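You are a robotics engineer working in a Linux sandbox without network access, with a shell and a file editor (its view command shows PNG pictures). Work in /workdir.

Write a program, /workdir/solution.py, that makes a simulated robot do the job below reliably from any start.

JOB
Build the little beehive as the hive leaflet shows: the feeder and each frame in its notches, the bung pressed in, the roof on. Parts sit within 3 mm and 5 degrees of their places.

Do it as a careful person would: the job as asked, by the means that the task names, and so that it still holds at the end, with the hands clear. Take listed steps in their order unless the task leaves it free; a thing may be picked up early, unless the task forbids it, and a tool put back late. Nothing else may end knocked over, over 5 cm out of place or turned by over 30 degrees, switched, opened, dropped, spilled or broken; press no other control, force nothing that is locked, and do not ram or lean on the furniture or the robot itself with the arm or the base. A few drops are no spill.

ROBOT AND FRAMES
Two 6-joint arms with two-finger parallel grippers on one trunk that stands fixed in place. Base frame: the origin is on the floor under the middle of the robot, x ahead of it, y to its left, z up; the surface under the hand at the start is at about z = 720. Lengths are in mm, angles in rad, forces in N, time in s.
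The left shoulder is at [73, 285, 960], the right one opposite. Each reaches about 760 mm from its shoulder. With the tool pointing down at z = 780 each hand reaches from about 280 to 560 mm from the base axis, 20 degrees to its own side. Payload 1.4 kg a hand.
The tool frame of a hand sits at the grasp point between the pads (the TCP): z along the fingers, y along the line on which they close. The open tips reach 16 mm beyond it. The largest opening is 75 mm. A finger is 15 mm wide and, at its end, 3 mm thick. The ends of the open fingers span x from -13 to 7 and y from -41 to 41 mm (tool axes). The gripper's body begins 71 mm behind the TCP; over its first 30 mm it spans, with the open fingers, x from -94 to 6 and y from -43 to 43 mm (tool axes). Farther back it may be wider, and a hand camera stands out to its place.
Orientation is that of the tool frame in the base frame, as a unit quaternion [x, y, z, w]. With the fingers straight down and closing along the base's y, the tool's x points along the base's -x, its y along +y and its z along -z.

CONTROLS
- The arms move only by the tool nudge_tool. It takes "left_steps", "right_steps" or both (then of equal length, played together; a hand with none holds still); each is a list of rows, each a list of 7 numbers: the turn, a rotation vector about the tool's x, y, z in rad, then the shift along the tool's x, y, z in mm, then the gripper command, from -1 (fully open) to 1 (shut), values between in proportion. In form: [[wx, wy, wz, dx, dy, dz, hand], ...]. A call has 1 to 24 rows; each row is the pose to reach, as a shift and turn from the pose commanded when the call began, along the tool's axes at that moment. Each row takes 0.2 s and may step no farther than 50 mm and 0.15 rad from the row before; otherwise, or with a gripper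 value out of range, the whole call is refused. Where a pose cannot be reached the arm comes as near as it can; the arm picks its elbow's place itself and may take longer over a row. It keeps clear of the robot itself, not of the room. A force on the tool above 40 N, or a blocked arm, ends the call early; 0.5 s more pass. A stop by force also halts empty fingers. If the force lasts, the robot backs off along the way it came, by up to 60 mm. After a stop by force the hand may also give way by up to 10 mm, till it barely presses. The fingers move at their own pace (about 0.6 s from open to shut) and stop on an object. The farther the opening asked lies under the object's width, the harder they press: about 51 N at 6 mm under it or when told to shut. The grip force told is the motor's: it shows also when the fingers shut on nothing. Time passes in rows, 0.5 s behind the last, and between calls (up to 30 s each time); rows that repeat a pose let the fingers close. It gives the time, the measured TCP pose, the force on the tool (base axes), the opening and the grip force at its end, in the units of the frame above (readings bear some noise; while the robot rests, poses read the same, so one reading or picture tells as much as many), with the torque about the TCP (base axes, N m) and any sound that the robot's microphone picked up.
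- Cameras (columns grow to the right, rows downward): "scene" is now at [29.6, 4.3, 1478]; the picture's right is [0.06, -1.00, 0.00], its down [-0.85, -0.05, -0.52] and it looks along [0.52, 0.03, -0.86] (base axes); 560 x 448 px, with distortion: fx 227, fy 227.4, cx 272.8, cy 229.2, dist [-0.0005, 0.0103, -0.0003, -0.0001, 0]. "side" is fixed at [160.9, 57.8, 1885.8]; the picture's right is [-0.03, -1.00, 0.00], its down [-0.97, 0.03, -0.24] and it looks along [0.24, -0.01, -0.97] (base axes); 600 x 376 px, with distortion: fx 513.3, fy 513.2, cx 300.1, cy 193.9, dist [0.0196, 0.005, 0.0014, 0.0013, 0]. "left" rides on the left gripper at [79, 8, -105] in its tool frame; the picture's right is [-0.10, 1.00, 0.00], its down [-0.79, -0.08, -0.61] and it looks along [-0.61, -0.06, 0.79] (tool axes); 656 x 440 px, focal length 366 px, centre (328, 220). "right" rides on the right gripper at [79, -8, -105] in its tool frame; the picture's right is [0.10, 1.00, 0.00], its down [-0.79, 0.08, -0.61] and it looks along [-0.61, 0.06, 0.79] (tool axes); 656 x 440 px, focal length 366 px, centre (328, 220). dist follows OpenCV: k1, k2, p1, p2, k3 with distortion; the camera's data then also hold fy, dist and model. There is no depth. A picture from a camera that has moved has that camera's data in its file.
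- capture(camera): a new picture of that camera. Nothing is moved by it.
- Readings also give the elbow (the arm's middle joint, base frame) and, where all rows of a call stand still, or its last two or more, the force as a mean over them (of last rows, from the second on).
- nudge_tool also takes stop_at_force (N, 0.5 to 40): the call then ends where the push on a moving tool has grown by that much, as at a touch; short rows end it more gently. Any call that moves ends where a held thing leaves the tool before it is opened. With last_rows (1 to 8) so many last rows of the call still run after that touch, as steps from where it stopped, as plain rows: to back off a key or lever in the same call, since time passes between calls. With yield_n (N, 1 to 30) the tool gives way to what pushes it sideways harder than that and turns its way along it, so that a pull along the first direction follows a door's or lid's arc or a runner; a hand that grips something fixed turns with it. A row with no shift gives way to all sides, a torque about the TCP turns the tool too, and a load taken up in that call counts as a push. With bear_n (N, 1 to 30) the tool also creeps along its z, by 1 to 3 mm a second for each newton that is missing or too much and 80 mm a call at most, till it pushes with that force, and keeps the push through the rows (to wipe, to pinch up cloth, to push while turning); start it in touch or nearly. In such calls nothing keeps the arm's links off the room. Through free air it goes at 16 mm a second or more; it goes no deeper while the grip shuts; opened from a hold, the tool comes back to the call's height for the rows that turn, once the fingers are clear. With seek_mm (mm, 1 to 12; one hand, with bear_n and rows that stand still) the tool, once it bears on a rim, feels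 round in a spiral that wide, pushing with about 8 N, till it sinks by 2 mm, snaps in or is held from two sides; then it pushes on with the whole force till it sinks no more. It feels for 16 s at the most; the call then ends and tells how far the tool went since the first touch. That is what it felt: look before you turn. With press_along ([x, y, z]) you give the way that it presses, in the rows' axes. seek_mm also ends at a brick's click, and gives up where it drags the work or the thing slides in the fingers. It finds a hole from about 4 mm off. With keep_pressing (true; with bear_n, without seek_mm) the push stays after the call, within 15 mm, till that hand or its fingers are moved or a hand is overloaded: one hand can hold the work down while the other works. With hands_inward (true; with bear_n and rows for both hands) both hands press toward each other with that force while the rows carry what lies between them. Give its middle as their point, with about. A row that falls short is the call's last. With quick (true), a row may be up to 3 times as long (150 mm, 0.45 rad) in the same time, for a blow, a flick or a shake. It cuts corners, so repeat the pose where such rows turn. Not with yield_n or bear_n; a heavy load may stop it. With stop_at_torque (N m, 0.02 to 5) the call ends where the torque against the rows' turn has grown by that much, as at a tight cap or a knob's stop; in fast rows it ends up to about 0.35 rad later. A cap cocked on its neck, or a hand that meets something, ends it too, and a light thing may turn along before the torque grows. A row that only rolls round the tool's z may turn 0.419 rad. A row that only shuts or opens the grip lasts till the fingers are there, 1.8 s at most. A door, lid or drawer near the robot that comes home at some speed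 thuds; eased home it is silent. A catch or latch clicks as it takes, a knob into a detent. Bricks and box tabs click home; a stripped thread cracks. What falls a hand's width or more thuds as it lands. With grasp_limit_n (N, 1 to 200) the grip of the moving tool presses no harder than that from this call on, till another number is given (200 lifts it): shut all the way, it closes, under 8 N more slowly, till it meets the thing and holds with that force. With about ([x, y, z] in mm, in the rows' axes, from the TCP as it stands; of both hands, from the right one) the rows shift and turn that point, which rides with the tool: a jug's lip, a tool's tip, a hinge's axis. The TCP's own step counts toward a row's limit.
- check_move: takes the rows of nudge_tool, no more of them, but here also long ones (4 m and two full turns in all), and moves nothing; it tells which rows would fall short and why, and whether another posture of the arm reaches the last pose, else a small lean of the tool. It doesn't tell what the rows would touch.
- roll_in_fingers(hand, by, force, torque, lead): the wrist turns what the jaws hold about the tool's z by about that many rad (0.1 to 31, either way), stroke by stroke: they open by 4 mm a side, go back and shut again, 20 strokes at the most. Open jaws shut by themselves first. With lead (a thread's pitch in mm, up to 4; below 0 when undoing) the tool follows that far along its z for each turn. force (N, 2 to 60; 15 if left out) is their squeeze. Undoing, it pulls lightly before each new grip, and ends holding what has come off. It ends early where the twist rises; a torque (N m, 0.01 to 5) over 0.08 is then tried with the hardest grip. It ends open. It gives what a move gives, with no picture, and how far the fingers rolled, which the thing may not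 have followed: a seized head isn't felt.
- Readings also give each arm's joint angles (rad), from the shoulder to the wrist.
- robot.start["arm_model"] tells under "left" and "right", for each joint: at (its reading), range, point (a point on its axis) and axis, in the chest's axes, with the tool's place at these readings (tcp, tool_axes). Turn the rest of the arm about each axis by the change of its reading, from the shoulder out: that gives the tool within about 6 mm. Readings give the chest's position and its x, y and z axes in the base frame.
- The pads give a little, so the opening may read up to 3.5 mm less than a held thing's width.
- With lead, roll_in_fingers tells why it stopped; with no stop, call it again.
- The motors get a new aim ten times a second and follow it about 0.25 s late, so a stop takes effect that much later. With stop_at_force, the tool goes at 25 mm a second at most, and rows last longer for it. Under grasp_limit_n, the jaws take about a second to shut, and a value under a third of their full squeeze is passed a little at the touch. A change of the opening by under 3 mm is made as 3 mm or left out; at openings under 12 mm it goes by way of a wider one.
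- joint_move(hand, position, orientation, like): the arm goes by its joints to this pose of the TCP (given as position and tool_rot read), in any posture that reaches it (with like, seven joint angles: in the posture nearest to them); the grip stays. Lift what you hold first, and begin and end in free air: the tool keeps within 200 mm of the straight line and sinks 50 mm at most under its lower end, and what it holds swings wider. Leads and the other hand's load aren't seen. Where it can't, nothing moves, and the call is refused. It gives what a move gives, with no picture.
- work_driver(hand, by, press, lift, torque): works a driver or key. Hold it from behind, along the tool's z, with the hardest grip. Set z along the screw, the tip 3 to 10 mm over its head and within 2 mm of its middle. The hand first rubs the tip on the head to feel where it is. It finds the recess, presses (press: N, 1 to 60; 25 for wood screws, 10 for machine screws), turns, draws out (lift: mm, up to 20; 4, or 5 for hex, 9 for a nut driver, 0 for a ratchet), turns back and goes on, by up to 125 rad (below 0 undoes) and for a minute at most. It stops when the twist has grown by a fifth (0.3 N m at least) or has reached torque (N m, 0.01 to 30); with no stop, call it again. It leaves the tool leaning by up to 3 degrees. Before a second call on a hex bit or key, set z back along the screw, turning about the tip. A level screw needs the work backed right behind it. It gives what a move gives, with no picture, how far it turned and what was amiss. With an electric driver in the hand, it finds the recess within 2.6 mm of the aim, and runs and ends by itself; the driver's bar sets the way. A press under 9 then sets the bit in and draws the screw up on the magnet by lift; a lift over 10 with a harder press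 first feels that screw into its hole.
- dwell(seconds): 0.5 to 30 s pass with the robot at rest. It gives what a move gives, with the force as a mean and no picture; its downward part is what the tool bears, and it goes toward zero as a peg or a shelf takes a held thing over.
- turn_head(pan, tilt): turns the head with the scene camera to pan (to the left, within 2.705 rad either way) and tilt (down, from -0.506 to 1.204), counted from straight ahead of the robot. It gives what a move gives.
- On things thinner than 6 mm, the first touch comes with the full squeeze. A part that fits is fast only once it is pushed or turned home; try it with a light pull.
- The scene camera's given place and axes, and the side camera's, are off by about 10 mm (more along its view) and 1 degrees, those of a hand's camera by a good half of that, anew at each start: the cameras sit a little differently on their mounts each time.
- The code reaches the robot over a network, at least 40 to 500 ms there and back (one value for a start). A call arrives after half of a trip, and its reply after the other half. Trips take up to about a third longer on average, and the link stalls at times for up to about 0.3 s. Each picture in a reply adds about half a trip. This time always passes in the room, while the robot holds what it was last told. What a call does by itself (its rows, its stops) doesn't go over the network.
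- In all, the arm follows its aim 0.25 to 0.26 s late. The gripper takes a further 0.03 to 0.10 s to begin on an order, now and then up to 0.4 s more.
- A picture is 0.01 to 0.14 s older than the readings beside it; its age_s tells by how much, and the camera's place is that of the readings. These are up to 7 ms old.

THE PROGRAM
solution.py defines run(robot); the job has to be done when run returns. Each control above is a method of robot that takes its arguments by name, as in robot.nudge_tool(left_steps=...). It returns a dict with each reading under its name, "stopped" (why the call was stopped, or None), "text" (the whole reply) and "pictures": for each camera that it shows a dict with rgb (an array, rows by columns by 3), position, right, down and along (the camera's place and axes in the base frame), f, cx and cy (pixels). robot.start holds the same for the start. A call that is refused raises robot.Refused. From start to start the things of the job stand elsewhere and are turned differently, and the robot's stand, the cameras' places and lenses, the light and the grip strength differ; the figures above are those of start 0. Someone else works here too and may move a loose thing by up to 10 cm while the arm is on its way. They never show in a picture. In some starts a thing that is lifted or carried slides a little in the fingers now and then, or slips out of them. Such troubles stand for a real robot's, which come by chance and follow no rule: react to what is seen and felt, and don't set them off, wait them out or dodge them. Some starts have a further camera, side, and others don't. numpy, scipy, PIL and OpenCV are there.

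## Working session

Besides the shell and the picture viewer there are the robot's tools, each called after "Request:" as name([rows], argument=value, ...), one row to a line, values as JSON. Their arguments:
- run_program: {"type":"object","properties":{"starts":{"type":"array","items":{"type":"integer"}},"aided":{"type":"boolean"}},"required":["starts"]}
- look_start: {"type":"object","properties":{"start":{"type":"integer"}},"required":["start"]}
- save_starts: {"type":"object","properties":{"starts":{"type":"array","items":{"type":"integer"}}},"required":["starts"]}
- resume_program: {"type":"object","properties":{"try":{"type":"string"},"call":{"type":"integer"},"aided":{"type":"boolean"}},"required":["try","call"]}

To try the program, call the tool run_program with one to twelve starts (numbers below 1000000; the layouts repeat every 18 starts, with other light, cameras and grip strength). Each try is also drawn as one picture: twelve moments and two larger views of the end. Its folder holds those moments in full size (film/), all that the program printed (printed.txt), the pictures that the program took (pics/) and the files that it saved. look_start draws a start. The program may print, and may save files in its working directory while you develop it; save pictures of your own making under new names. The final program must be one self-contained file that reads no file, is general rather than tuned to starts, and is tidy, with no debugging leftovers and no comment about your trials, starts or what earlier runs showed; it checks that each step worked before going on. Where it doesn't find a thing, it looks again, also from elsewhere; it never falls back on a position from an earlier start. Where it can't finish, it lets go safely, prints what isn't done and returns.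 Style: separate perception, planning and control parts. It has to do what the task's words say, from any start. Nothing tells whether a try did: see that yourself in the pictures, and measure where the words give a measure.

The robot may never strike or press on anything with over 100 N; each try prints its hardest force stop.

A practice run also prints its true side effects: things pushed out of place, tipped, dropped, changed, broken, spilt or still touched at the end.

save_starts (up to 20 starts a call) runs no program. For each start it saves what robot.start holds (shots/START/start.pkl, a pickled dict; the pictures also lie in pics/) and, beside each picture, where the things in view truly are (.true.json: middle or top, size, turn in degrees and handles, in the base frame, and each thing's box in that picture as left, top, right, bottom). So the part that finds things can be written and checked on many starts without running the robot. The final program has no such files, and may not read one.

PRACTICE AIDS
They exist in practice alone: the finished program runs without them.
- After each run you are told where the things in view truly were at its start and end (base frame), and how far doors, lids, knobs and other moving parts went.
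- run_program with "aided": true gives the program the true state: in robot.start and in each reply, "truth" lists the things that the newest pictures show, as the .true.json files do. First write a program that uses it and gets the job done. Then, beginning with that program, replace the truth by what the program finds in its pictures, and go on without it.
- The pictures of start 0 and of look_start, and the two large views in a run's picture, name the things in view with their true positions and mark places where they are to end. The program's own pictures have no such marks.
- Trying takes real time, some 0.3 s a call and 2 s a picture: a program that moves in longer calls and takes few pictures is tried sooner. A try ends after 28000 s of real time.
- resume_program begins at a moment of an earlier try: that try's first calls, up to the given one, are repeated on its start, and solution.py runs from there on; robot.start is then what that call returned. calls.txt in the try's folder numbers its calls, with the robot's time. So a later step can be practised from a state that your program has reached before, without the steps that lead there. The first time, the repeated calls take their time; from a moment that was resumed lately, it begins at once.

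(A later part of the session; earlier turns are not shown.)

```bash
cd /workdir; cat src/f_search.py src/g_space.py
```

```text
# ======================================================================================
# Perception III: searching pictures for a part that may lie anywhere
# ======================================================================================

CELL = 3.0


def colour_map(picture, material):
    """How well each pixel's hue suits a material, judged against the wood that fills most of the picture."""
    log = cv2.GaussianBlur(np.log(picture.rgb.astype(np.float32) + 6), (0, 0), 1.2)
    red, yellow = log[..., 0] - log[..., 1], log[..., 1] - log[..., 2]
    wooden = (red > 0.15) & (yellow > 0.25) & (picture.rgb[..., 0] > 70)
    if wooden.sum() > 500:
        red, yellow = red - np.median(red[wooden]), yellow - np.median(yellow[wooden])
    else:
        red, yellow = red - 0.35, yellow - 0.5
    lead = {"paint": -red - 0.25, "metal": np.minimum(-yellow - 0.08, red + 0.45), "comb": yellow - 0.25}[material]
    return (0.5 + 0.5 * np.tanh(lead / 0.1)) * (picture.rgb.max(2) > 25)


class View:
    """A picture with its camera's pose and the arms that stood in its way; some parts may be left out of account."""

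    def __init__(self, world, hand, picture, without=()):
        self.world, self.hand, self.picture, self.without = world, hand, picture, without
        self.camera, J = world.camera(hand)
        if "floor" in world.holder and "floor" not in without:
            J = seen_from(world.frame("floor"), (self.camera, J))[1]
        self.back, self.doubt = inverse(self.camera), J @ world.P @ J.T + spread(1.0, 0.15)
        self.arms = [(body, self.back @ T, 2.0) for body, T in arm_bodies(world, hand)[:1]]
        self.arms += [(body, self.back @ T, 6.0) for body, T in arm_bodies(world, OTHER[hand])]
        self.eye = self.camera[:3, 3]
        self.colour = functools.lru_cache(maxsize=None)(functools.partial(colour_map, picture))

    def screens(self, name):
        """All that may hide a part: bodies, their poses in the camera, and how far to keep from their outlines."""
        return self.arms + [(part_of(other).body, self.back @ self.world.pose(other), 0.3)
                            for other in self.world.holder if other not in (name, *self.without)]

    def shows(self, points, name=None):
        """Which points in the room are in the picture and not hidden."""
        seen = apply(self.back, points)
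        return unscreened(seen, (seen[:, 2] > 20) & self.picture.inside(self.picture.project(seen), 15), self.screens(name))

    def colours(self, name, T):
        """How well each of a part's coloured faces that are in sight shows its colour."""
        part = part_of(name)
        points = np.reshape([point for point, _ in part.patches], (-1, 3))
        seen = apply(T, points)
        pixels = self.picture.project(seen)
        shown = unscreened(seen, (seen[:, 2] > 20) & self.picture.inside(pixels), self.screens(name))
        shown &= ~part.body.hides(points, inverse(T)[:3, 3])
        rows, columns = self.picture.index(pixels)
        return [self.colour(part.patches[k][1])[rows[k], columns[k]] for k in np.flatnonzero(shown)]

    def evidence(self, name):
        """Per direction and pixel, how much nearer an edge of no other known thing is than usual; and where arms are."""
        near = (m[..., 2] * np.exp(-(m[..., 0] ** 2 + m[..., 1] ** 2) / 12.0) for m in map(np.float32, self.picture.maps))
        evidence = np.array([n - 0.6 * cv2.blur(n, (25, 25)) for n in near])
        covered = np.zeros(evidence.shape[1:], np.uint8)
        for body, S, _ in self.screens(name):
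            if body.spacing:
                outline = Outline(self.picture, body, S, spacing=0.1)
                for (u, v), (a, b), number in zip(outline.pixels, outline.normals, direction_bins(outline.normals)):
                    cv2.line(evidence[number], (int(u + 3 * b), int(v - 3 * a)), (int(u - 3 * b), int(v + 3 * a)), 0, 5)
            else:
                for corners in (apply(S, solid.corners) for solid in body.solids):
                    if (corners[:, 2] > 5).any():
                        hull = cv2.convexHull(np.clip(self.picture.project(corners), -3000, 3000).astype(np.int32))
                        cv2.fillConvexPoly(covered, hull, 1)
        return evidence, cv2.dilate(covered, np.ones((7, 7), np.uint8)) > 0


def top_features(part, rest):
    """Edge points (with their directions) and colour patches that show from above when the part lies so."""
    body = part.body
    eyes = [apply(inverse(rest), np.array([400.0 * a, 400.0 * b, 1000])) for a in BOTH for b in BOTH]
    votes = sum(np.bincount(body.visible(eye), minlength=len(body.points)) for eye in eyes)
    index = np.flatnonzero(votes >= 3)
    index = index[np.argsort((index * 0.618034) % 1)[:110]]
    patches = [(apply(rest, point), material) for point, material in part.patches
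               if not any(body.hides(point[None], eye)[0] for eye in eyes)]
    return apply(rest, body.points[index]), body.along[index] @ rest[:3, :3].T, patches


def kept(method):
    """Keeps a method's results in its object."""
    def wrapper(self, *arguments):
        if (method, arguments) not in self.kept:
            self.kept[method, arguments] = method(self, *arguments)
        return self.kept[method, arguments]

    return wrapper


class Sweep:
    """Tries a part at every turn and every place between two corners, in several views at once."""

    def __init__(self, views, name, low, high):
        self.views, self.part = views, part_of(name)
        self.evidence = [view.evidence(name) for view in views]
        self.border = int(self.part.body.radius / CELL) + 2
        self.xs, self.ys = (np.arange(low[k] - self.border * CELL, high[k] + self.border * CELL, CELL) for k in (0, 1))
        self.ground = np.dstack([*np.meshgrid(self.xs, self.ys, indexing="ij"), np.zeros((len(self.xs), len(self.ys)))])
        self.kept = {}

    @kept
    def level(self, z):
        """For each view: rays to the places at a height, their pixels, and which of them show."""
        out = []
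        for view, (_, covered) in zip(self.views, self.evidence):
            seen = apply(view.back, self.ground + z * UP).astype(np.float32)
            pixels = view.picture.project(seen)
            index = tuple(map(np.int16, view.picture.index(pixels)))
            shown = (seen[..., 2] > 20) & view.picture.inside(pixels) & ~covered[index]
            out.append((seen[..., :2] / np.maximum(seen[..., 2:], 1), index, shown))
        return out

    def pooled(self, z, values):
        shown = [shown for _, _, shown in self.level(z)]
        return ((sum(v * s for v, s in zip(values, shown)) + 0.05) / (sum(shown) + 0.5)).astype(np.float32)

    @kept
    def edges(self, z, heading, slope):
        values = []
        for view, (evidence, _), (ray, index, _) in zip(self.views, self.evidence, self.level(z)):
            way = view.back[:3, :3] @ (turn("z", heading) @ turn("y", -slope))[:3, 0]
            values.append(evidence[(direction_bins((way[:2] - ray * way[2])[..., ::-1] * [-1, 1]), *index)])
        return self.pooled(z, values)

    @kept
    def colours(self, z, material):
        return self.pooled(z, [view.colour(material)[index] for view, (_, index, _) in zip(self.views, self.level(z))])

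    def window(self, layer, point):
        i, j = (self.border + np.round(point[:2] / CELL)).astype(int)
        return layer[i:i + len(self.xs) - 2 * self.border, j:j + len(self.ys) - 2 * self.border]

    def best(self, rest, count):
        """The best poses of the part, lying so, each with its score."""
        rest = pose(-apply(rest, self.part.body.middle) * [1, 1, 0]) @ rest
        points, along, patches = top_features(self.part, rest)
        turns = len(self.part.alike) if rest[2, 2] ** 2 > 0.99 else 1
        yaws = np.arange(0, 360 / turns, min(15, 1.3 * np.degrees(1 / self.border)))
        scores = []
        for R in (turn("z", yaw)[:3, :3] for yaw in yaws):
            score = 0
            for point, way in zip(points @ R.T, along @ R.T):
                heading, slope = np.round(np.degrees([np.arctan2(way[1], way[0]), np.arcsin(np.clip(way[2], -1, 1))]) / 15)
                slope *= -1 if heading % 24 >= 12 else 1
                score += self.window(self.edges(5 * round(point[2] / 5), 15 * (heading % 12), 15 * slope), point)
            score /= len(points)
            for point, material in patches:
                score += 0.3 / len(patches) * self.window(self.colours(10 * round(point[2] / 10), material), R @ point)
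            scores.append(score)
        best, which = np.max(scores, 0), np.argmax(scores, 0)
        peaks = np.argwhere(best >= cv2.dilate(best, np.ones((7, 7), np.uint8)))
        return [(best[i, j], shift(self.xs[self.border + i], self.ys[self.border + j]) @ turn("z", yaws[which[i, j]]) @ rest)
                for i, j in peaks[np.argsort(-best[tuple(peaks.T)])[:count]]]


def lying_doubt(part, T, mm=3.0, degrees=2.5):
    """Covariance of a part that was found lying at about T: it may stand on a board or lean on its edge."""
    level = inverse(T) @ pose(apply(T, part.body.middle))
    return doubt_about(level, (mm, mm, min(5.0, 2.5 * part.wobble)), (part.wobble, part.wobble, degrees))


class Sighting:
    """A guess of a part's pose, fitted to one view after the other and rated by them all."""

    def __init__(self, name, T, covariance):
        self.name, self.T, self.covariance = name, T, covariance
        self.hits, self.count, self.colours, self.match = 0.0, 0, [], None

    def add(self, view):
        A = adjoint(inverse(self.T) @ view.camera)
        slip = A @ view.doubt @ A.T
        T = view.back @ self.T
        if not self.count:
            slip = self._less_lateral(slip, T)
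        self.match = match = fit_body(view.picture, part_of(self.name).body, T, self.covariance + slip, view.screens(self.name))
        if match.count:
            told = match.information[:6, :6]
            gain = self.covariance @ np.linalg.inv(np.eye(6) + told @ (self.covariance + slip))
            if match.score > 0.45:
                self.T = self.T @ from_twist(gain @ (match.pull[:6] + told @ to_twist(inverse(T) @ match.T)))
                self.covariance = self.covariance - 0.85 * gain @ told @ self.covariance
            outline = Outline(view.picture, part_of(self.name).body, match.T, view.screens(self.name), spacing=0.1)
            share = np.minimum(outline.lengths / 4, 1)
            self.hits += share @ view.picture.edge_offsets(outline.pixels, outline.normals, 0.9)[2]
            self.count += share.sum()
            self.colours += view.colours(self.name, match.T)
        return self

    def _less_lateral(self, slip, T):
        """A guess made from a picture lies about right across that picture, wherever its camera truly was."""
        middle = part_of(self.name).body.middle
        ray = unit(middle - inverse(T)[:3, 3])
        H = np.vstack([skew(ray) @ np.c_[np.eye(3), -skew(middle)] / 3.0, np.r_[0, 0, 0, self.T[2, :3]] / 0.03])
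        return slip - slip @ H.T @ np.linalg.solve(H @ slip @ H.T + np.eye(4), H @ slip)

    @property
    def rating(self):
        """How well the part fits, from 0 to about 1."""
        return (self.hits + 0.3 * 25) / (self.count + 25) + 0.25 * (sum(self.colours) + 1.2) / (len(self.colours) + 2) - 0.15

    @property
    def weight(self):
        """How much speaks for the guess, all told."""
        return (self.rating - 0.45) * (self.count + 25)

    def differs(self, other):
        part = part_of(self.name)
        apart = np.linalg.norm(apply(self.T, part.body.middle) - apply(other.T, part.body.middle))
        return apart > 20 or min(gap(self.T, other.T @ T)[1] for T in part.alike) > 30


def is_taken(world, name, T):
    """Whether another known thing fills the room that this one would take at T."""
    body = part_of(name).body
    return (distances(apply(T, body.box_middles), scenery(world, [name]), 1.0) < -2).mean() > 0.4


def search(views, name, rests, low, high, guesses=(), fits=6):
    """Sightings of a part that suit the views and do not sink below its rests, the best first."""
    part, sweep = part_of(name), Sweep(views, name, low, high)
    found = sorted((entry for rest in rests for entry in sweep.best(rest, fits)), key=lambda entry: -entry[0])
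    guesses = [*guesses, *[T for _, T in found if not is_taken(views[0].world, name, T)][:fits]]

    def sight(T):
        sighting = Sighting(name, T, lying_doubt(part, T))
        for view in sorted(views, key=lambda v: -len(Outline(v.picture, part.body, v.back @ T, v.arms))):
            sighting.add(view)
        return sighting

    sightings = sorted(map(sight, guesses), key=lambda sighting: -sighting.weight)
    for _ in range(2):
        twins = [sight(best.T @ T) for best in sightings[:1] for T in part.lookalikes]
        sightings = sorted(sightings + twins, key=lambda sighting: -sighting.weight)
        if not twins or sightings[0] not in twins:
            break
    lowest = min(TABLE, *[apply(rest, part.body.corners)[:, 2].min() for rest in rests])
    return [s for s in sightings if apply(s.T, part.body.corners)[:, 2].min() > lowest - 9]
# ======================================================================================
# Planning I: free space and routes through it
# ======================================================================================

# The robot's plate, mast and shoulders: with room round the plate, and without it for where space is cramped.
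ROOMY_TRUNK, BARE_TRUNK = (Body([block((-100, 157 + room), (-417 - room, 417 + room), (0, 880)),
                                 block((-100, 75), (-75, 75), (0, 1600)),
                                 *[block((-10, 122), span(238, 362, s), (0, 985)) for s in BOTH]], 0) for room in (11, 0))
TABLE_TOP = Body([block((0, 2000), (-2000, 2000), (0, TABLE))], 0)
# In the axes of the hive's floor: the leaflet behind it and the shelf to its right, and where the table ends.
SURROUNDINGS = Body([*[block((168 + 0.25 * z, 380), (-215, 215), (z, z + 55)) for z in range(0, 275, 55)],
                     block((-700, 700), (-1200, -652), (-700, 1200))], 0)
BEYOND_THE_TABLE = Body([block((-900, -242), (-900, 900), (-99, 99)), block((-900, 900), (-900, -602), (-99, 99))], 0)
# Room that the arms keep out of till they have seen what is there.
UNSEEN = Body([block((150, 2000), (-2000, 2000), (0, 850)), block((560, 2000), (-280, 280), (0, 1000)),
               block((-500, 2000), (-2000, -640), (0, 2000))], 0)
TRAVEL_GAPS = (18.0, 10.0, 4.0)


def arm_bodies(world, hand, posture=None):
    links = world.links(hand) if posture is None else link_poses(world.value[hand, "base"], posture)
    return [(gripper_body(round(world.width[hand])), links[-1])] + [(body, links[k]) for k, body in LINK_BODIES]


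def scenery(world, without=()):
    """Bodies and their poses: what stands round the hive, and all parts but those named."""
    bodies = [(part_of(name).body, world.pose(name)) for name in world.holder if name not in without]
    return bodies + ([(SURROUNDINGS, world.pose("floor"))] if "floor" in world.holder else [])


def obstacles(world, without=()):
    room = [BARE_TRUNK if world.cramped else ROOMY_TRUNK, TABLE_TOP] + ([] if world.surveyed else [UNSEEN])
    return [(body, pose()) for body in room] + scenery(world, without)


def distances(points, bodies, limit):
    """Distance of points (any shape) from the nearest body, no more than limit."""
    flat = points.reshape(-1, 3)
    out = np.broadcast_to(limit, points.shape[:-1]).astype(float).ravel()
    low, high = flat.min(0) - out.max(), flat.max(0) + out.max()
    for body, T in bodies:
        middle, half = apply(T, body.middle), np.abs(T[:3, :3]) @ (body.high - body.middle)
        if (middle + half > low).all() and (middle - half < high).all():
            out = body.distance(apply(inverse(T), flat), out)
    return out.reshape(points.shape[:-1])


class Space:
    """Where one arm may be, among the given bodies and with the given load (a part and its pose in the tool)."""

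    def __init__(self, world, hand, bodies, load=None):
        self.hand, self.bodies, self.load = hand, bodies, load
        self.base, self.bias = world.value[hand, "base"], world.bias(hand, world.reading[hand])

    @classmethod
    def now(cls, world, hand):
        name = world.held(hand)
        bodies = obstacles(world, world.pile(name) if name else ()) + arm_bodies(world, OTHER[hand])
        return cls(world, hand, bodies, name and (part_of(name), world.value[name]))

    def solve(self, tools):
        """Postures for tool poses, and how far (rad) they stay from the joints' limits."""
        q = joint_angles(self.base, tools)
        return q, np.where(q[..., 2] > 0.3, joint_margin(q - self.bias), -1.0)

    def tool(self, q):
        return link_poses(self.base, q)[..., -1, :, :]

    def clearance(self, q, width, limit=30.0):
        """For each of several postures, the least gap that the arm and its load leave."""
        balls = arm_balls(round(width))
        links = link_poses(self.base, q)
        points = np.concatenate([apply(links[:, k], balls[balls[:, 0] == k, 1:4]) for k in (1, 2, 3, 6)], 1)
        radii = balls[:, 4] + 2.0 * (balls[:, 4] > 0)
        gaps = (distances(points, self.bodies, radii + limit) - radii).min(1)
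        if self.load:
            part, grip = self.load
            poses, arm = links[:, -1] @ grip, balls[:, 0] < 6
            own = distances(apply(inverse(poses), points[:, arm]), [(part.body, pose())], radii[arm] + limit) - radii[arm]
            gaps = np.min([gaps, own.min(1), distances(apply(poses, part.skin), self.bodies, limit).min(1)], 0)
        return gaps

    def sweep(self, a, b, step=12.0):
        """Postures from a to b, about `step` mm apart."""
        return np.linspace(a, b, 2 + int(travel(a, b) / step))

    def waypoints(self, ends):
        """Postures that a route between two ends may lead through."""
        tools = self.tool(ends)
        ways = [shift(z=up) @ T @ shift(z=-back) for T in tools for up, back in
                ((25, 0), (60, 0), (120, 0), (200, 0), (0, 30), (0, 80), (70, 70), (160, 90))]
        ways += [shift(x, y, 0) @ T for T in tools for x, y in ((-60, 0), (0, 50), (0, -50))]
        between, margin = self.solve(np.array(ways))
        high = [(heading, lean, 1.75, 1.1, 0, 0) for heading in (-0.9, -0.4, 0, 0.4, 0.9) for lean in (-0.5, 0.05)]
        middles = [ends.mean(0) + [0, -lift, 0, 0, 0, 0] for lift in (0.2, 0.45, 0.7)]
        middles += [end + [0, -lift, 0, 0, 0, 0] for end in ends for lift in (0.3, 0.6)]
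        return np.vstack([between[margin > 0.03], high, middles])

    def connect(self, ends, waypoints, width, least_gap):
        """The shortest way through some waypoints that keeps a gap; near its ends it may run closer to things."""
        end_gaps = self.clearance(ends, width)

        def free(postures):
            away = travel(postures[:, None], ends)
            needed = np.minimum(least_gap, (end_gaps - 1.5 + 0.12 * np.maximum(away - 25, 0)).min(1))
            return self.clearance(postures, width) >= needed

        nodes = np.vstack([ends, waypoints[(joint_margin(waypoints - self.bias) > 0.03) & free(waypoints)]])
        lengths = travel(nodes[:, None], nodes) + 40
        tried = np.zeros(lengths.shape, bool)
        for _ in range(150):
            before = dijkstra(lengths, indices=0, return_predecessors=True)[1]
            if before[1] < 0:
                break
            path = [1]
            while path[0]:
                path.insert(0, before[path[0]])
            for a, b in zip(path, path[1:]):
                if not tried[a, b] and not free(self.sweep(nodes[a], nodes[b], min(16.0, 1.5 * least_gap))).all():
                    lengths[a, b] = lengths[b, a] = np.inf
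                    break
                tried[a, b] = tried[b, a] = True
            else:
                return nodes[path]
        return None

    def route(self, start, goal, width):
        """Postures to pass through from start to goal, or None. Narrower ways are tried only where no wide one is."""
        ends = np.array([start, goal])
        waypoints = self.waypoints(ends)
        scattered = np.repeat(ends, 40, 0) + np.random.default_rng(0).normal(size=(80, 6)) * 0.15
        for least_gap, more in itertools.product(TRAVEL_GAPS, (scattered[:0], scattered)):
            route = self.connect(ends, np.vstack([waypoints, more]), width, least_gap)
            if route is not None:
                return route
        return None


def travel(a, b):
    """About how far (mm) the hand moves between two postures."""
    return np.linalg.norm((a - b) * [450, 450, 350, 220, 190, 110], axis=-1)


def parking(world, hand, others=()):
    """A posture that keeps an arm out of the way, also of these postures of the other arm."""
    postures = np.array([(SIDE[hand] * heading, lean, elbow, wrist, 0, 0) for heading in (0, 0.5, 1.0)
                         for lean, elbow, wrist in ((-0.5, 1.75, 1.3), (-0.3, 1.15, 1.4))])
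    bodies = obstacles(world, world.holder) + [body for q in others for body in arm_bodies(world, OTHER[hand], q)]
    return postures[Space(world, hand, bodies).clearance(postures, OPEN_WIDTH, 70.0).argmax()]
```

```bash
cd /workdir; cat src/h_moves.py src/i_views.py
```

```text
# ======================================================================================
# Planning II: which hand takes a part how, and where it changes its grip on the way
# ======================================================================================

APPROACH, POKE_HEIGHT = 55.0, 35.0
TOUCH = 0.15  # kg with which a hand bears on what it is to stay in touch with
YAWS = [turn("z", yaw) for yaw in range(0, 360, 30)]


def offset_of(name, A, B):
    """How far the corners of a part lie apart in two poses, at most."""
    part = part_of(name)
    corners = apply(A, part.body.corners)
    return min(np.linalg.norm(corners - apply(B @ T, part.body.corners), axis=1).max() for T in part.alike)


def misfit(world, name):
    """How far a part's middle lies beside its place, how far its corners lie above it, and how far it is turned."""
    seat, part = SEATS[name], part_of(name)
    T = inverse(world.pose(seat.base) @ seat.place) @ world.pose(name)
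    T = min((T @ alike for alike in part.alike), key=lambda T: abs(yaw_of(T)))
    return (np.linalg.norm((apply(T, part.body.middle) - part.body.middle)[:2]),
            (apply(T, part.body.corners) - part.body.corners)[:, 2].max(), abs(yaw_of(T)))


def is_seated(world, name, slack=0.0):
    return (misfit(world, name) < SEATS[name].limits + slack).all()


def free_height(part, T, bodies):
    """How far a part must rise from T to be clear of the things round it."""
    heights = np.arange(20.0, 140.0, 5.0)
    gaps = distances(apply(T, part.skin) + heights[:, None, None] * UP, bodies, 12.0).min(1)
    return heights[np.argmax(gaps >= min(gaps.max(), 12.0) - 0.5)]


def handover_poses(part):
    """Poses of a part in free air, where both hands can reach it."""
    faces = [turn("x", a) for a in (0, 90, 180, 270)] + [turn("y", a) for a in (90, 270)]
    return [shift(400, 0, 1030) @ turn("z", yaw) @ turn("x", tilt) @ face @ pose(-part.body.middle)
            for yaw in range(0, 360, 30) for tilt in (0, 30, -30) for face in faces]


def free_places(world, name, rests):
    """Poses in which a part, lying in one of the given ways, has room on the table or on the left board."""
    part, bodies, floor = part_of(name), obstacles(world, world.pile(name)), world.pose("floor")
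    spots = [shift(x, y, BOARD - TABLE) for x in (-130, -70, 0) for y in (320, 390)]
    if part.body.radius < 100:
        spots += [shift(x, y) for x in (-170, -110, 0) for y in (-500, -430, -170, -80, 80, 170)]
    poses = [floor @ spot @ yaw @ rest for spot in spots for yaw in YAWS for rest in rests]
    return [T for T in poses if distances(apply(shift(z=16) @ T, part.skin), bodies, 15.0).min() > 14]


def resting_poses(world, name):
    """Where a part can be set down upright, to be taken anew."""
    if name == "crown":
        return [world.pose("box") @ shift(z=BOX_HEIGHT) @ yaw for yaw in YAWS]
    return [] if name == "slide" else free_places(world, name, part_of(name).rests[:1])


@functools.lru_cache(maxsize=None)
def pair_cost(giving, taking):
    """Cost of one hand joining the other on a part; infinite where they would touch."""
    balls = arm_balls(round(taking.opening))
    balls = balls[balls[:, 0] == 6]
    bodies = [gripper_body(round(giving.opening)), gripper_body(round(giving.width))]
    bodies += [body for link, body in LINK_BODIES if link == 6]
    poses = [inverse(giving.T @ shift(z=-a)) @ taking.T @ shift(z=-b) for a, b in ((0, 0), (0, 20), (0, 50), (20, 0), (50, 0))]
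    gaps = distances(apply(np.array(poses), balls[:, 1:4]), [(body, pose()) for body in bodies], balls[:, 4] + 20)
    least = (gaps - balls[:, 4]).min()
    return np.inf if least < 6 else (20 - least) / 14


class Stop:
    """A pose of a part on its way, where a hand takes it or lets it go, and the pose near it that is clear of all."""

    def __init__(self, T, clear=None, in_air=False):
        self.T, self.clear, self.in_air = T, T if in_air else clear, in_air
        self.resting = self.clear is None


Leg = collections.namedtuple("Leg", "hand grasp start end")


class Itinerary:
    """Finds the cheapest way to bring a part to one of several goals; the first grasp may come askew.

    Costs are first reckoned from reach alone. Clearance is only checked for the way that looks
    best, over and over, until that way proves free."""

    def __init__(self, world, name, goals, askew=0, shunned=(), caution=1.0):
        self.world, self.name, self.part, self.askew = world, name, part_of(name), askew
        self.holder = world.holder[name] if world.holder[name] in SIDE else None
        self.grasps = list(self.part.grasps)
        self.least_margin, self.least_gap = 0.08 * caution, 1.2 * caution
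        if self.holder:
            self.least_margin, self.least_gap = 0.06 * caution - 0.02, 0.0
            width = world.width[self.holder]
            near = min(self.grasps, key=lambda g: abs(g.width - width) + sum(gap(g.T, inverse(world.value[name]))))
            self.grasps.append(Grasp(inverse(world.value[name]), near.width, near.opening, 0.0, cant=near.cant))
        self.bodies = obstacles(world, world.pile(name))
        self.stops, self.costs, self.checked = [], {hand: [] for hand in SIDE}, set()
        self.add([Stop(world.pose(name) @ turn("z", askew)), *goals])
        self.goals = np.arange(1, len(self.stops))
        self.pairs = np.zeros((len(self.grasps),) * 2)
        for hand, failed in shunned:
            apart = np.array([gap(failed.T, grasp.T) for grasp in self.grasps])
            self.costs[hand] += 1.5 * np.exp(-((apart / 20) ** 2).sum(1))

    def add(self, stops):
        tools = np.array([stop.T for stop in stops])[:, None] @ np.array([grasp.T for grasp in self.grasps])
        fitting = np.array([[stop.resting or not grasp.cant for grasp in self.grasps] for stop in stops])
        for hand in SIDE:
            space = Space(self.world, hand, ())
            q, margin = space.solve(tools)
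            margin = np.minimum(margin, space.solve(tools @ shift(z=-APPROACH))[1])
            cost = 4 * np.maximum(0.3 - margin, 0) + 0.1 * q[..., 4] ** 2 + 0.03 * q[..., 5] ** 2
            cost += 0.5 * np.array([grasp.cost for grasp in self.grasps])
            self.costs[hand] = np.vstack([*self.costs[hand], *np.where(fitting & (margin > self.least_margin), cost, np.inf)])
        self.stops += stops

    def check(self, s, hand, g):
        """Works out the true cost of a grasp at a stop, and of the next cheapest ones there too."""
        stop, costs = self.stops[s], self.costs[hand][s]
        if stop.clear is None:
            stop.clear = shift(z=free_height(self.part, stop.T, self.bodies)) @ stop.T
        askew = 0 if s else self.askew
        around = Space(self.world, hand, self.bodies)
        itself = Space(self.world, hand, [(self.part.body, stop.T @ turn("z", -askew))] * (self.name != "bung"))
        for k in [g, *[k for k in np.argsort(costs) if (s, hand, k) not in self.checked and k != g][:5]]:
            self.checked.add((s, hand, k))
            if np.isfinite(costs[k]):
                grasp = self.grasps[k].turned(askew)
                T = stop.T @ grasp.T
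                coming = itself.solve(np.array([T @ shift(z=-d) for d in (0, 10, 22, 36, APPROACH)]))[0]
                rising, margin = around.solve(np.array([blend(stop.T, stop.clear, t) for t in (0.3, 0.6, 1)]) @ grasp.T)
                own = itself.clearance(coming, grasp.opening, 4.0).min() if k < len(self.part.grasps) else 4.0
                other = min(around.clearance(coming, grasp.opening, 7.0).min(), around.clearance(rising, grasp.width, 7.0).min())
                free = min(own, other) > self.least_gap and margin.min() > self.least_margin
                costs[k] += 0.2 * (4 - own) + 0.04 * (7 - other) ** 2 + 2 * max(0.2 - margin.min(), 0) if free else np.inf

    def arms_meet(self, s, giver, g, taker, k):
        stop, width = self.stops[s], self.grasps[k].opening
        space = Space(self.world, giver, ())
        links = link_poses(space.base, space.solve(stop.T @ self.grasps[g].T)[0])
        space = Space(self.world, taker, [(body, links[link]) for link, body in LINK_BODIES])
        tools = np.array([stop.T @ self.grasps[k].T @ shift(z=-d) for d in (0, APPROACH)])
        return space.clearance(space.solve(tools)[0], width).min() < 12

    def cheapest(self, changes):
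        """The best way with so many changes of grip, as legs: (hand, grasp, stop it is brought to)."""
        in_air = np.array([stop.in_air for stop in self.stops])
        usable = np.arange(len(self.stops)) > self.goals[-1]
        ways = {hand: [(self.costs[hand][s, g], [(hand, g, s)])
                       for g, s in enumerate(self.goals[self.costs[hand][self.goals].argmin(0)])] for hand in SIDE}
        for _ in range(changes):
            longer = {hand: [(np.inf, [])] * len(self.grasps) for hand in SIDE}
            for giver, taker in itertools.product(SIDE, SIDE):
                taking = self.costs[taker] + [cost for cost, _ in ways[taker]]
                stops = np.flatnonzero(usable & (~in_air | (giver != taker)) & np.isfinite(taking.min(1) + self.costs[giver].min(1)))
                grips = np.flatnonzero(np.isfinite(taking[stops]).any(0))
                if len(stops):
                    total = (self.costs[giver][stops, :, None] + taking[np.ix_(stops, grips)][:, None]
                             + np.where(in_air[stops, None, None], self.pairs[:, grips], 0.5))
                    for g, options in enumerate(total.transpose(1, 0, 2)):
                        s, k = np.unravel_index(options.argmin(), options.shape)
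                        if options[s, k] < longer[giver][g][0]:
                            longer[giver][g] = (options[s, k], [(giver, g, stops[s])] + ways[taker][grips[k]][1])
            ways = longer
        if self.holder:
            return ways[self.holder][-1]
        return min(((cost + self.costs[hand][0, g], legs) for hand in SIDE for g, (cost, legs) in enumerate(ways[hand])),
                   key=lambda way: way[0])

    def proves_free(self, legs):
        starts = [None if self.holder else 0] + [s for _, _, s in legs]
        for (giver, g, s), (taker, k, _) in zip(legs, legs[1:]):
            if self.stops[s].in_air and ("pairs", g) not in self.checked:
                self.checked.add(("pairs", g))
                self.pairs[g] = [pair_cost(self.grasps[g], other) for other in self.grasps]
                return False
        unchecked = [(s, hand, g) for (hand, g, end), start in zip(legs, starts) for s in (start, end)
                     if s is not None and (s, hand, g) not in self.checked]
        for entry in unchecked:
            if entry not in self.checked:
                self.check(*entry)
        for (giver, g, s), (taker, k, _) in zip(legs, legs[1:]):
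            if not unchecked and self.stops[s].in_air and self.arms_meet(s, giver, g, taker, k):
                self.costs[taker][s, k] = np.inf
                return False
        return not unchecked

    def plan(self, most_changes=2):
        for changes in range(most_changes + 1):
            if changes == 1:
                self.add([Stop(T) for T in resting_poses(self.world, self.name)]
                         + [Stop(T, in_air=True) for T in handover_poses(self.part)])
            for _ in range(400):
                cost, legs = self.cheapest(changes)
                if not np.isfinite(cost):
                    break
                if self.proves_free(legs):
                    self.cost = cost
                    return [Leg(hand, self.grasps[g].turned(0 if k else self.askew), self.stops[start], self.stops[s])
                            for k, ((hand, g, s), start) in enumerate(zip(legs, [0] + [s for _, _, s in legs]))]
        return None


def plan_legs(world, name, shunned=()):
    """The legs of a part's way to its seat; None where there is no way."""
    seat = SEATS[name]
    place = world.pose(seat.base) @ seat.place
    goals = [Stop(place @ T, place @ seat.hover @ T) for T in part_of(name).alike]
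    turnable = name == "crown" and world.holder[name] not in SIDE
    for caution, askew in itertools.product((1.0, 0.3), (0, 15, -15, 30, -30, 42, -42) if turnable else (0,)):
        legs = Itinerary(world, name, goals, askew, shunned, caution).plan()
        if legs:
            return legs
    return None


def plan_put_away(world, name):
    """The leg by which a held part is laid down on a free place: as it can rest, or else as it is held."""
    held = pose(rotation=world.pose(name)[:3, :3])
    for rests in (part_of(name).rests, [shift(z=-apply(held, part_of(name).body.corners)[:, 2].min()) @ held]):
        goals = [Stop(T) for T in free_places(world, name, rests)]
        legs = goals and Itinerary(world, name, goals).plan(0)
        if legs:
            return legs[0]
    return None


# Poses of shut fingers whose tips touch the origin from above.
POKES = np.array([grasp.T for yaw in range(0, 180, 15)
                  for grasp in pinches((0, 0, 0), turn("z", yaw)[:3, 1], -UP, 0, range(0, 51, 10))])


class Poke(collections.namedtuple("Poke", "hand spot lean shifts weight")):
    """Shut fingers that lean so are set on a spot of a part, and drawn through these shifts with this weight (kg)."""

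    def tool(self, part_pose):
        return pose((part_pose @ self.spot)[:3, 3]) @ self.lean


def top_of(world, name):
    """The point of a part's top that lies over its middle; None for a hollow part."""
    body, T = part_of(name).body, world.pose(name)
    line = apply(T, body.middle) + np.arange(body.radius, -body.radius, -0.2)[:, None] * UP
    inside = np.min([solid.depth(apply(inverse(T), line)) for solid in body.solids], 0) < 0
    return line[inside.argmax()] if inside.any() else None


def plan_poke(world, name, point, shifts=np.zeros((1, 3)), weight=0.0):
    """The hand and the pose in which shut fingers press on a point of a part with the least strain, and stay
    free while they draw it through these shifts; None if there is none."""
    spaces, options = {hand: Space(world, hand, obstacles(world, world.pile(name))) for hand in SIDE}, []
    way = np.array([pose(point + offset) for offset in (*shifts, *(shifts[[0, -1]] + POKE_HEIGHT * UP))])
    for hand, poke in itertools.product(SIDE, POKES):
        q, margin = spaces[hand].solve(way @ poke)
        if margin.min() > 0.04:
            lag = np.abs(sag(q[0], 1.0))
            options.append((lag.max() + 0.4 * lag[3:].sum() + 0.2 * max(0.3 - margin.min(), 0), hand, poke, q))
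    for _, hand, poke, q in sorted(options, key=lambda option: option[0]):
        if spaces[hand].clearance(q, 0, 5.0).min() > 3:
            return Poke(hand, inverse(world.pose(name)) @ pose(point), poke, shifts, weight)
    return None


def is_graspable(world, name, T):
    """Whether a part that lies at T has a grasp that is well in reach and clear of the things round it."""
    bodies, grasps = obstacles(world, world.pile(name)), part_of(name).grasps
    for hand, opening in itertools.product(SIDE, {grasp.opening for grasp in grasps}):
        space = Space(world, hand, bodies)
        q, margin = space.solve(np.array([T @ grasp.T for grasp in grasps if grasp.opening == opening]))
        if (margin > 0.25).any() and space.clearance(q[margin > 0.25], opening, 8.0).max() > 2:
            return True
    return False


def drag_holds(world, name, ways):
    """The holds by which fingertips can draw a part, the best first: where they stand, which of these directions it
    can go in, how far they move before it follows, how far it is drawn at most, and the weight (kg) to bear with.
    They pull on a handle from behind; on a bare top they slip a little, and would slide downhill."""
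    part, T = part_of(name), world.pose(name)
    firm = 0.4 + 2 * part.mass
    if len(part.hooks):
        near, far = sorted(apply(T, part.hooks), key=lambda point: point[0])
        pull = (near - far) * [1, 1, 0]
        homeward = ways @ unit(pull) > 0.85
        return [(far, homeward, 0.2 * pull, np.inf, TOUCH), (near + 0.1 * (far - near), homeward, 0 * pull, 62.0, firm)]
    normal = T[:3, np.abs(T[2, :3]).argmax()]
    return [(top_of(world, name), ways @ normal * normal[2] < 0.1, np.zeros(3), np.inf, firm)]


def plan_drag(world, name, step=12.0):
    """The poke by which a low part that no grasp reaches is drawn into the open; None if there is none."""
    part, T = part_of(name), world.pose(name)
    skin, size = apply(T, part.skin), part.body.high - part.body.low
    if top_of(world, name) is None or size[np.abs(T[2, :3]).argmax()] > size.min():
        return None
    shifts = np.array([(x, y, 0) for x in step * np.arange(-15, 16) for y in step * np.arange(-15, 16)])
    moves, start = shifts - shifts[:, None], len(shifts) // 2
    bodies = [(ROOMY_TRUNK, pose()), (BEYOND_THE_TABLE, world.pose("floor"))] + scenery(world, world.pile(name))
    gaps = distances(skin + 4 * UP + shifts[:, None], bodies, 15.0).min(1)
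    lengths = np.linalg.norm(moves, axis=2)
    lengths *= (lengths < 1.5 * step) * (gaps > min(gaps[start], 3) - 1) * (1 + (15 - gaps) / 5)
    worth_trying = (np.abs(shifts).max(1) < 4 * step) | ~(shifts / step % 2).any(1)
    graspable = functools.cache(lambda goal: is_graspable(world, name, pose(shifts[goal]) @ T))
    for point, possible, slack, farthest, weight in drag_holds(world, name, unit(moves)):
        costs, before = dijkstra(lengths * possible, indices=start, return_predecessors=True)
        for goal in np.argsort(costs)[1:np.isfinite(costs).sum()]:
            if worth_trying[goal] and graspable(goal):
                path = [goal]
                while path[0] != start:
                    path.insert(0, before[path[0]])
                way = [shifts[k] + slack for k in path[1:] if np.linalg.norm(shifts[k]) < farthest]
                poke = plan_poke(world, name, point, np.array([shifts[start], *way]), weight)
                if poke:
                    return poke
    return None
# ======================================================================================
# Planning III: where to look from
# ======================================================================================

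FIELD, FIELD_CELL = np.array([0.84, 0.54]), 0.04


@functools.lru_cache(maxsize=None)
def free_field(hand):
    """Map of the directions in which a hand's camera sees past its open fingers."""
    slopes = np.dstack(np.meshgrid(*[np.arange(-half, half, FIELD_CELL) for half in FIELD], indexing="ij"))
    rays = np.dstack([slopes + FIELD_CELL / 2, np.ones(slopes.shape[:2])])
    mount = CAMERA_MOUNT[hand]
    hidden = gripper_body(round(OPEN_WIDTH)).hides(apply(mount, 400 * rays.reshape(-1, 3)), mount[:3, 3], grow=3.0)
    return np.pad(~hidden.reshape(slopes.shape[:2]), 1)


def in_field(hand, cameras, points):
    """Which points lie in the free part of the picture, for one camera pose or many."""
    seen, field = apply(inverse(cameras), points), free_field(hand)
    cells = np.clip((seen[..., :2] / np.maximum(seen[..., 2:], 1) + FIELD) / FIELD_CELL + 1, 0, np.subtract(field.shape, 1))
    return field[cells[..., 0].astype(int), cells[..., 1].astype(int)]


def unblocked(world, hand, eye, points, subjects=()):
    """Which points neither the other arm nor any thing but the subjects hides from the eye."""
    hidden = np.zeros(len(points), bool)
    for body, T in scenery(world, subjects) + arm_bodies(world, OTHER[hand]):
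        hidden |= body.hides(apply(inverse(T), points), apply(inverse(T), eye), start=2.5)
    return ~hidden


class Wish:
    """What a picture is to show: points with weights, seen from about so far and along about this direction,
    though not along the earlier ones. The subjects are the parts that the points lie on; the arm is to avoid
    some bodies beside those that are there now."""

    def __init__(self, points, distance, direction, subjects=(), earlier=(), weights=None, avoid=()):
        self.points, self.distance, self.direction = points, distance, unit(np.array(direction, float))
        self.subjects, self.earlier, self.avoid = subjects, earlier, list(avoid)
        self.weights = np.full(len(points), 1 / len(points)) if weights is None else weights / weights.sum()
        self.middle = self.weights @ points

    @classmethod
    def of(cls, world, name, distance, direction, earlier=()):
        skin = part_of(name).skin
        return cls(apply(world.pose(name), skin[::1 + len(skin) // 60]), distance, direction, [name], earlier)


def viewpoint(world, hand, wish):
    """The posture whose picture suits the wish best; None if there is none."""
    space, mount = Space.now(world, hand), world.value[hand, "mount"]
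    arms = Space(world, hand, arm_bodies(world, OTHER[hand]) + wish.avoid)
    angles = np.array(list(itertools.product(range(-135, 136, 15), range(20, -71, -10), (0, -25, 25, -50, 50))))
    turns = np.tile(np.eye(4), (len(angles), 1, 1))
    turns[:, :3, :3] = Rotation.from_euler("ZYX", angles, degrees=True).as_matrix()
    aims = list(itertools.product((1.0, 1.25, 1.55), (-0.3, -0.12)))
    tools = np.concatenate([pose(wish.middle) @ turns @ DOWN @ pose(-apply(mount, unit([0, slope, 1]) * wish.distance * k))
                            for k, slope in aims])
    farther = np.repeat([k for k, _ in aims], len(turns))
    q, margin = space.solve(tools)
    cameras, farther, q, margin = (a[margin > 0.08] for a in (tools @ mount, farther, q, margin))
    rays = unit(wish.middle - cameras[:, :3, 3])
    framed = in_field(hand, cameras, wish.points)
    cost = (4 * (1 - rays @ wish.direction) + 1.5 * (farther - 1) + 2 * np.maximum(0.3 - margin, 0)
            + 0.15 * q[:, 4] ** 2 + 0.1 * q[:, 5] ** 2 + 0.0003 * travel(q, world.posture(hand))
            + 5 * (~framed @ wish.weights))
    for other in wish.earlier:
        cost += 1.5 * np.exp((rays @ other - 1) / 0.06)
    order, best = np.argsort(cost)[:1200], (np.inf, None)
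    for batch in np.array_split(order, 1 + len(order) // 40):
        if not len(batch) or cost[batch[0]] > best[0] - 0.3:
            break
        free = (space.clearance(q[batch], world.width[hand]) > 26) & (arms.clearance(q[batch], OPEN_WIDTH, 55.0) > 50)
        for k in batch[free][:4]:
            hidden = framed[k] & ~unblocked(world, hand, cameras[k, :3, 3], wish.points, wish.subjects)
            best = min(best, (cost[k] + 4 * (hidden @ wish.weights), q[k]), key=lambda option: option[0])
    return best[1]
```

```bash
cd /workdir; cat src/j_arms.py src/k_eyes.py
```

```text
# ======================================================================================
# Control I: moving the arms and the fingers
# ======================================================================================

MOST_ROWS = 24
MOST_LEAD = 0.07  # rad by which a joint is urged on against a drag
EMPTY = 4.0  # fingers that shut to less than this hold nothing


class Mishap(Exception):
    """Something did not go as planned; the step is taken up anew from what is then seen."""


class Astray(Mishap):
    """The hive is not where it was believed to be."""


class Adrift(Mishap):
    """It is not known how a held part lies in the fingers."""


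def grip_command(width):
    return float(np.clip(1 - 2 * width / OPEN_WIDTH, -1, 1))


class Arms:
    """Sends the arms to true poses. The commands lead the soft joints by what load and friction take away."""

    def __init__(self, robot, world):
        self.robot, self.world = robot, world
        self.grip, self.drag, self.snapped = {hand: -1.0 for hand in SIDE}, {}, False
        self._take(robot.start)
        self.aim = {hand: self._aim_at(hand, world.reading[hand]) for hand in SIDE}

    def _take(self, reply):
        self.reply = reply
        self.snapped |= any(sound in reply["text"].partition("heard:")[2] for sound in ("snap", "click"))
        for hand in SIDE:
            told = pose(reply[f"{hand}_position"], Rotation.from_quat(reply[f"{hand}_tool_rot"]).as_matrix())
            self.world.told[hand] = told
            self.world.read(hand, told)
            self.world.width[hand] = float(reply[f"{hand}_width"])

    def _aim_at(self, hand, reading):
        """The pose to command so that the joints come to read so."""
        return link_poses(shoulder(hand), within_limits(reading - sag(reading, *self.world.load[hand])))[-1]

    def _nudge(self, hand, aims):
        """One call through these aims; gives why it stopped early, or None."""
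        twists = [to_twist(inverse(self.aim[hand]) @ aim) for aim in aims]
        rows = [[*map(float, v[3:]), *map(float, v[:3]), self.grip[hand]] for v in twists]
        try:
            self._take(self.robot.nudge_tool(**{f"{hand}_steps": rows}))
        except self.robot.Refused as refusal:
            raise Mishap(f"a move of the {hand} arm was refused: {refusal}")
        self.aim[hand] = aims[-1]
        return self.reply["stopped"]

    def _play(self, hand, aims, step):
        """Passes through finely spaced aims, `step` mm a row."""
        while len(aims):
            rows, last, k = [], self.aim[hand], 0
            while k < len(aims) and len(rows) < MOST_ROWS:
                ahead = [max(mm / step, degrees / min(7.5, 0.22 * step)) for mm, degrees in
                         (gap(last, aim) for aim in aims[k:k + 40])]
                if ahead[0] > 1:
                    last = blend(last, aims[k], 0.95 / ahead[0])
                else:
                    k += next((n for n, size in enumerate(ahead) if size > 1), len(ahead))
                    last = aims[k - 1]
                rows.append(last)
            aims = aims[k:]
            stopped = self._nudge(hand, rows)
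            if stopped:
                return stopped
        return None

    def _follow(self, hand, postures, step, touching=False):
        """Passes through true postures. In free air, where the arm comes to rest also corrects its next commands."""
        readings = [self.world.reading[hand]] + [self.world.reading_for(hand, q) for q in postures]
        self.drag[hand] = np.clip(readings[-1] - readings[-3:][0], -FRICTION, FRICTION)
        stopped = self._play(hand, [self._aim_at(hand, reading + self.drag[hand]) for reading in readings[1:]], step)
        if stopped:
            self.world.bear(hand, max(self.world.load[hand][0], 0.0))
        if stopped or not touching:
            self._correct_aim(hand)
        if stopped:
            raise Mishap(f"the {hand} arm was {stopped}")

    def _correct_aim(self, hand):
        """Takes the last command for one that brings the arm to where it has come to rest."""
        felt = self._aim_at(hand, self.world.reading[hand] + self.drag[hand])
        self.aim[hand] = blend(self.aim[hand], felt, 0.5 if gap(self.aim[hand], felt)[0] < 5 else 1.0)

    def go(self, hand, posture, opening=None):
        """Goes to a posture by a free route; the fingers may change their opening on the way."""
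        space = Space.now(self.world, hand)
        route = space.route(self.world.posture(hand), posture, max(self.world.width[hand], opening or 0))
        if route is None or space.clearance(posture[None], opening or self.world.width[hand])[0] < -3:
            raise Mishap(f"no free route for the {hand} arm")
        for number, (a, b) in enumerate(zip(route, route[1:]), 2):
            if opening and number == len(route):
                self.grip[hand] = grip_command(opening)
            self._follow(hand, space.sweep(a, b, 8.0)[1:], 30.0 if space.load else 42.0)
            if gap(self.world.pose(hand), space.tool(b))[0] > 25:
                raise Mishap(f"the {hand} arm fell short on its route")

    def line(self, hand, tool, step=20.0, touching=False, weight=None):
        """Goes straight to a tool pose. With a weight (kg), the hand first takes so much of its part's weight;
        less than none presses the part down."""
        start = self.world.pose(hand)
        if weight is not None:
            self.world.bear(hand, weight)
        shares = np.linspace(0, 1, 2 + int(max(gap(start, tool)) / 5))[weight is None:]
        postures = joint_angles(self.world.value[hand, "base"], np.array([blend(start, tool, share) for share in shares]))
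        self._follow(hand, postures, step, touching)

    def glide(self, hand, shifts):
        """Draws the fingertips slowly through these shifts, and lets them sink with what they stand on.
        Each command leads by as much as the drag has kept the joints behind so far."""
        world, lead = self.world, 0.0
        base, start = world.value[hand, "base"], world.pose(hand)
        for offset in (*shifts[1:], shifts[-1], shifts[-1]):
            tool = pose(offset) @ start
            self._follow(hand, joint_angles(base, tool)[None] + lead, 8.0, touching=True)
            sunk = min(apply(world.pose(hand), FINGERTIP)[2] - apply(tool, FINGERTIP)[2], 0)
            lead = np.clip(lead + joint_angles(base, shift(z=sunk) @ tool) - world.posture(hand), -MOST_LEAD, MOST_LEAD)

    def bear(self, hand, weight):
        self.line(hand, self.world.pose(hand), step=12.0, touching=True, weight=weight)

    def push(self, hand, weight):
        """Presses down with so much weight (kg) for a moment, unless the robot ends the push before."""
        world, posture, load = self.world, self.world.posture(hand), self.world.load[hand]

        def aim(share):
            world.bear(hand, -share * weight)
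            return self._aim_at(hand, world.reading_for(hand, posture))

        mm, degrees = gap(self.aim[hand], aim(1.0))
        rising = [aim(share) for share in np.linspace(0, 1, 2 + int(max(mm / 40, degrees / 7)))[1:]]
        world.load[hand] = load
        if self._nudge(hand, [*rising, rising[-1], *rising[::-1], self.aim[hand]]):
            self.aim[hand] = world.told[hand]

    def stray(self, hand, tool, back, points):
        """How far points that ride with the tool lie from their places at a tool pose: across `back`, and along it."""
        error = apply(self.world.pose(hand), points) - apply(tool, points)
        along = error @ back
        return np.linalg.norm(error - np.outer(along, back), axis=1).max(), along.mean()

    def line_up(self, hand, tool, back, points, tolerance, tries=4):
        """Goes to a tool pose in free air, over and over till the points lie in line with their places."""
        for _ in range(tries):
            across, along = self.stray(hand, tool, back, points)
            if across < tolerance and abs(along) < 2.5:
                break
            self.line(hand, tool, step=12.0)
            if gap(self.world.pose(hand), tool)[0] > 12:
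                raise Mishap(f"something holds the {hand} hand back")

    def feel(self, hand, tool, back, points, shortfall):
        """Goes slowly to a tool pose that may bring a touch; tells if the points got there but for the shortfall.
        A hand that stays behind is urged on once, since the joints' friction can hold it back too."""
        self.line(hand, tool, step=6.5, touching=True)
        if shortfall < self.stray(hand, tool, back, points)[1] < shortfall + 4:
            self._correct_aim(hand)
            self.line(hand, tool, step=6.5, touching=True)
        return self.stray(hand, tool, back, points)[1] < shortfall

    def is_close(self, hand):
        """Whether an arm is so close to something that it may touch it."""
        return Space.now(self.world, hand).clearance(self.world.posture(hand)[None], self.world.width[hand])[0] < 8

    def park(self, hand, others=()):
        posture = parking(self.world, hand, others)
        if travel(self.world.posture(hand), posture) > 40:
            self.go(hand, posture)

    def make_way(self, hand, tools):
        """Parks an arm if it is in the way of these poses of the other hand."""
        space = Space(self.world, OTHER[hand], arm_bodies(self.world, hand))
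        others = space.solve(tools)[0]
        if space.clearance(others, OPEN_WIDTH, 60.0).min() < 55:
            self.park(hand, others)

    def fingers(self, hand, width):
        """Sets the opening; 0 shuts the fingers on what lies between them."""
        self.grip[hand] = grip_command(width)
        self._nudge(hand, [self.aim[hand]] * 3)
        for _ in range(3):
            before = self.world.width[hand]
            if abs(before - width) < 2.0 or width == 0 and self.reply[f"{hand}_grasp_force"] > 25:
                break
            self._nudge(hand, [self.aim[hand]])
            if abs(self.world.width[hand] - before) < 0.4:
                break
# ======================================================================================
# Perception IV: pictures from the hand cameras, and what they tell of known parts
# ======================================================================================

FAIR_FIT, GOOD_FIT, SURE_FIT = 0.55, 0.7, 0.78
LANDMARKS = ("floor", "box", "roof", "stock", "rack")


def arm_doubt(hand):
    """The doubt that what was learnt of an arm is wrong."""
    return [((hand, key), 0.3 * ARM_ERRORS[key]) for key in ("offset", "base")]


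class Eyes:
    def __init__(self, robot, world):
        self.robot, self.world = robot, world
        self.told_shifts = {hand: [] for hand in SIDE}

    def shoot(self, hand):
        """Takes a picture. Its camera's told place gives a steadier reading of the arm than the last move did."""
        picture = Picture(self.robot.capture(camera=hand)["pictures"][hand])
        tool, shifts = picture.told_pose @ inverse(CAMERA_MOUNT[hand]), self.told_shifts[hand]
        shifts.append(to_twist(inverse(tool) @ self.world.told[hand]))
        self.world.read(hand, tool @ from_twist(np.median(shifts, 0)))
        picture.lens = self.world.value[hand, "lens"].copy()
        return picture

    def see_fingers(self, hand, picture):
        """Learns how the camera sits on its hand."""
        match = fit_body(picture, finger_outline(round(self.world.width[hand], 1)), *self.world.in_camera(hand, hand))
        if match.score > 0.65:
            self.world.take_match(hand, hand, match, picture.lens)

    def see(self, hand, picture, name, need=FAIR_FIT, doubts=()):
        """Fits a part where it is believed to be; tells if it is there, or None where too little of it shows.

        While it fits poorly, ever greater doubts are tried; one that brings a clearly better fit is kept."""
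        world, body = self.world, part_of(name).body
        screens = View(world, hand, picture).screens(name)
        best, needed = fit_body(picture, body, *world.in_camera(hand, name), screens), ()
        if best.count < 20:
            return None
        for doubt in doubts:
            if best.score < SURE_FIT:
                match = fit_body(picture, body, *world.in_camera(hand, name, doubt), screens)
                if match.count > 0.6 * best.count and match.score - 6 / match.count > max(best.score, need) + 0.04:
                    best, needed = match, doubt
        if best.score > need:
            for key, covariance in needed:
                world.doubt(key, covariance)
            world.take_match(hand, name, best, picture.lens)
        return bool(best.score > need)

    def see_held(self, hand, picture, name):
        """Fits a held part, which may have slid between the pads or swung about them."""
        grip = inverse(self.world.value[name])
        little, *more = ([(name, doubt_about(grip, (mm, 0.2 * mm, mm), (0.15 * degrees, degrees, 0.15 * degrees)))]
                         for mm, degrees in ((1, 1.5), (4, 6), (10, 20)))
        self.world.doubt(*little[0])
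        if self.world.holder[name] != hand:
            more.insert(1, more[0] + arm_doubt(hand))
        return self.see(hand, picture, name, 0.5, more)

    def is_turned_round(self, hand, picture, name):
        """Whether a held part clearly shows in a pose that only looks like the one believed; it is then believed so."""
        world, part = self.world, part_of(name)
        view, doubt, turns = View(world, hand, picture), doubt_about(part.body.middle, 3, 2), [pose(), *part.lookalikes]
        weights = [Sighting(name, world.pose(name) @ T, doubt).add(view).weight for T in turns]
        turned = max(weights) > weights[0] + 22
        if turned:
            world.put(name, turns[np.argmax(weights)], doubt, on=name, holder=world.holder[name])
        return turned

    def see_base(self, hand, picture, name):
        """Fits a part of the hive; the crown lies loose on the box, and the floor on the table."""
        loose = name if name == "crown" else "floor"
        self.world.doubt(loose, spread((0.3, 0.3, 0), (0, 0, 0.1)))
        return self.see(hand, picture, name, FAIR_FIT, [[(loose, spread((4, 4, 0), (0, 0, 1.5)))] + arm_doubt(hand)])

    def see_landmark(self, hand, picture, but=()):
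        """Pins the camera's pose down by the large resting part that shows best."""
        view, world = View(self.world, hand, picture), self.world
        sizes = {name: len(Outline(picture, part_of(name).body, view.back @ world.pose(name), view.screens(name)))
                 for name in LANDMARKS if name in world.holder and name not in but and world.holder[name] not in SIDE}
        for name in sorted(sizes, key=sizes.get, reverse=True)[:2]:
            if sizes[name] > 80 and self.see(hand, picture, name, 0.62, [arm_doubt(hand)] * (sizes[name] > 200)):
                break

    def spot(self, hand, picture, name, zone, need, without=()):
        """Finds a large, level part in one picture, however little is known of the camera's pose."""
        world, known = self.world, name in self.world.holder
        rest = shift(z=world.pose(name)[2, 3] if known else TABLE if name == "floor" else BOARD)
        rests = [shift(z=error) @ rest for error in (15, 0, -15, -30, -45)]
        sightings = search([View(world, hand, picture, without)], name, rests, *zone)
        sightings = [s for s in sightings if not known or gap(s.T, world.pose(name))[1] < 45]
        if not sightings or sightings[0].rating < need:
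            return False
        best = sightings[0]
        if not picture.inside(picture.project(apply(best.match.T, part_of(name).body.corners))).mean() > 0.8:
            return False
        if not known:
            level = shift(*best.T[:2, 3]) @ turn("z", yaw_of(best.T)) @ rest
            world.put(name, level, spread((60, 60, 0.3), (0.1, 0.1, 10)))
        elif without:
            world.doubt(world.root(name), spread((60, 60, 0), (0, 0, 15)))
        world.take_match(hand, name, best.match, picture.lens)
        return True
```

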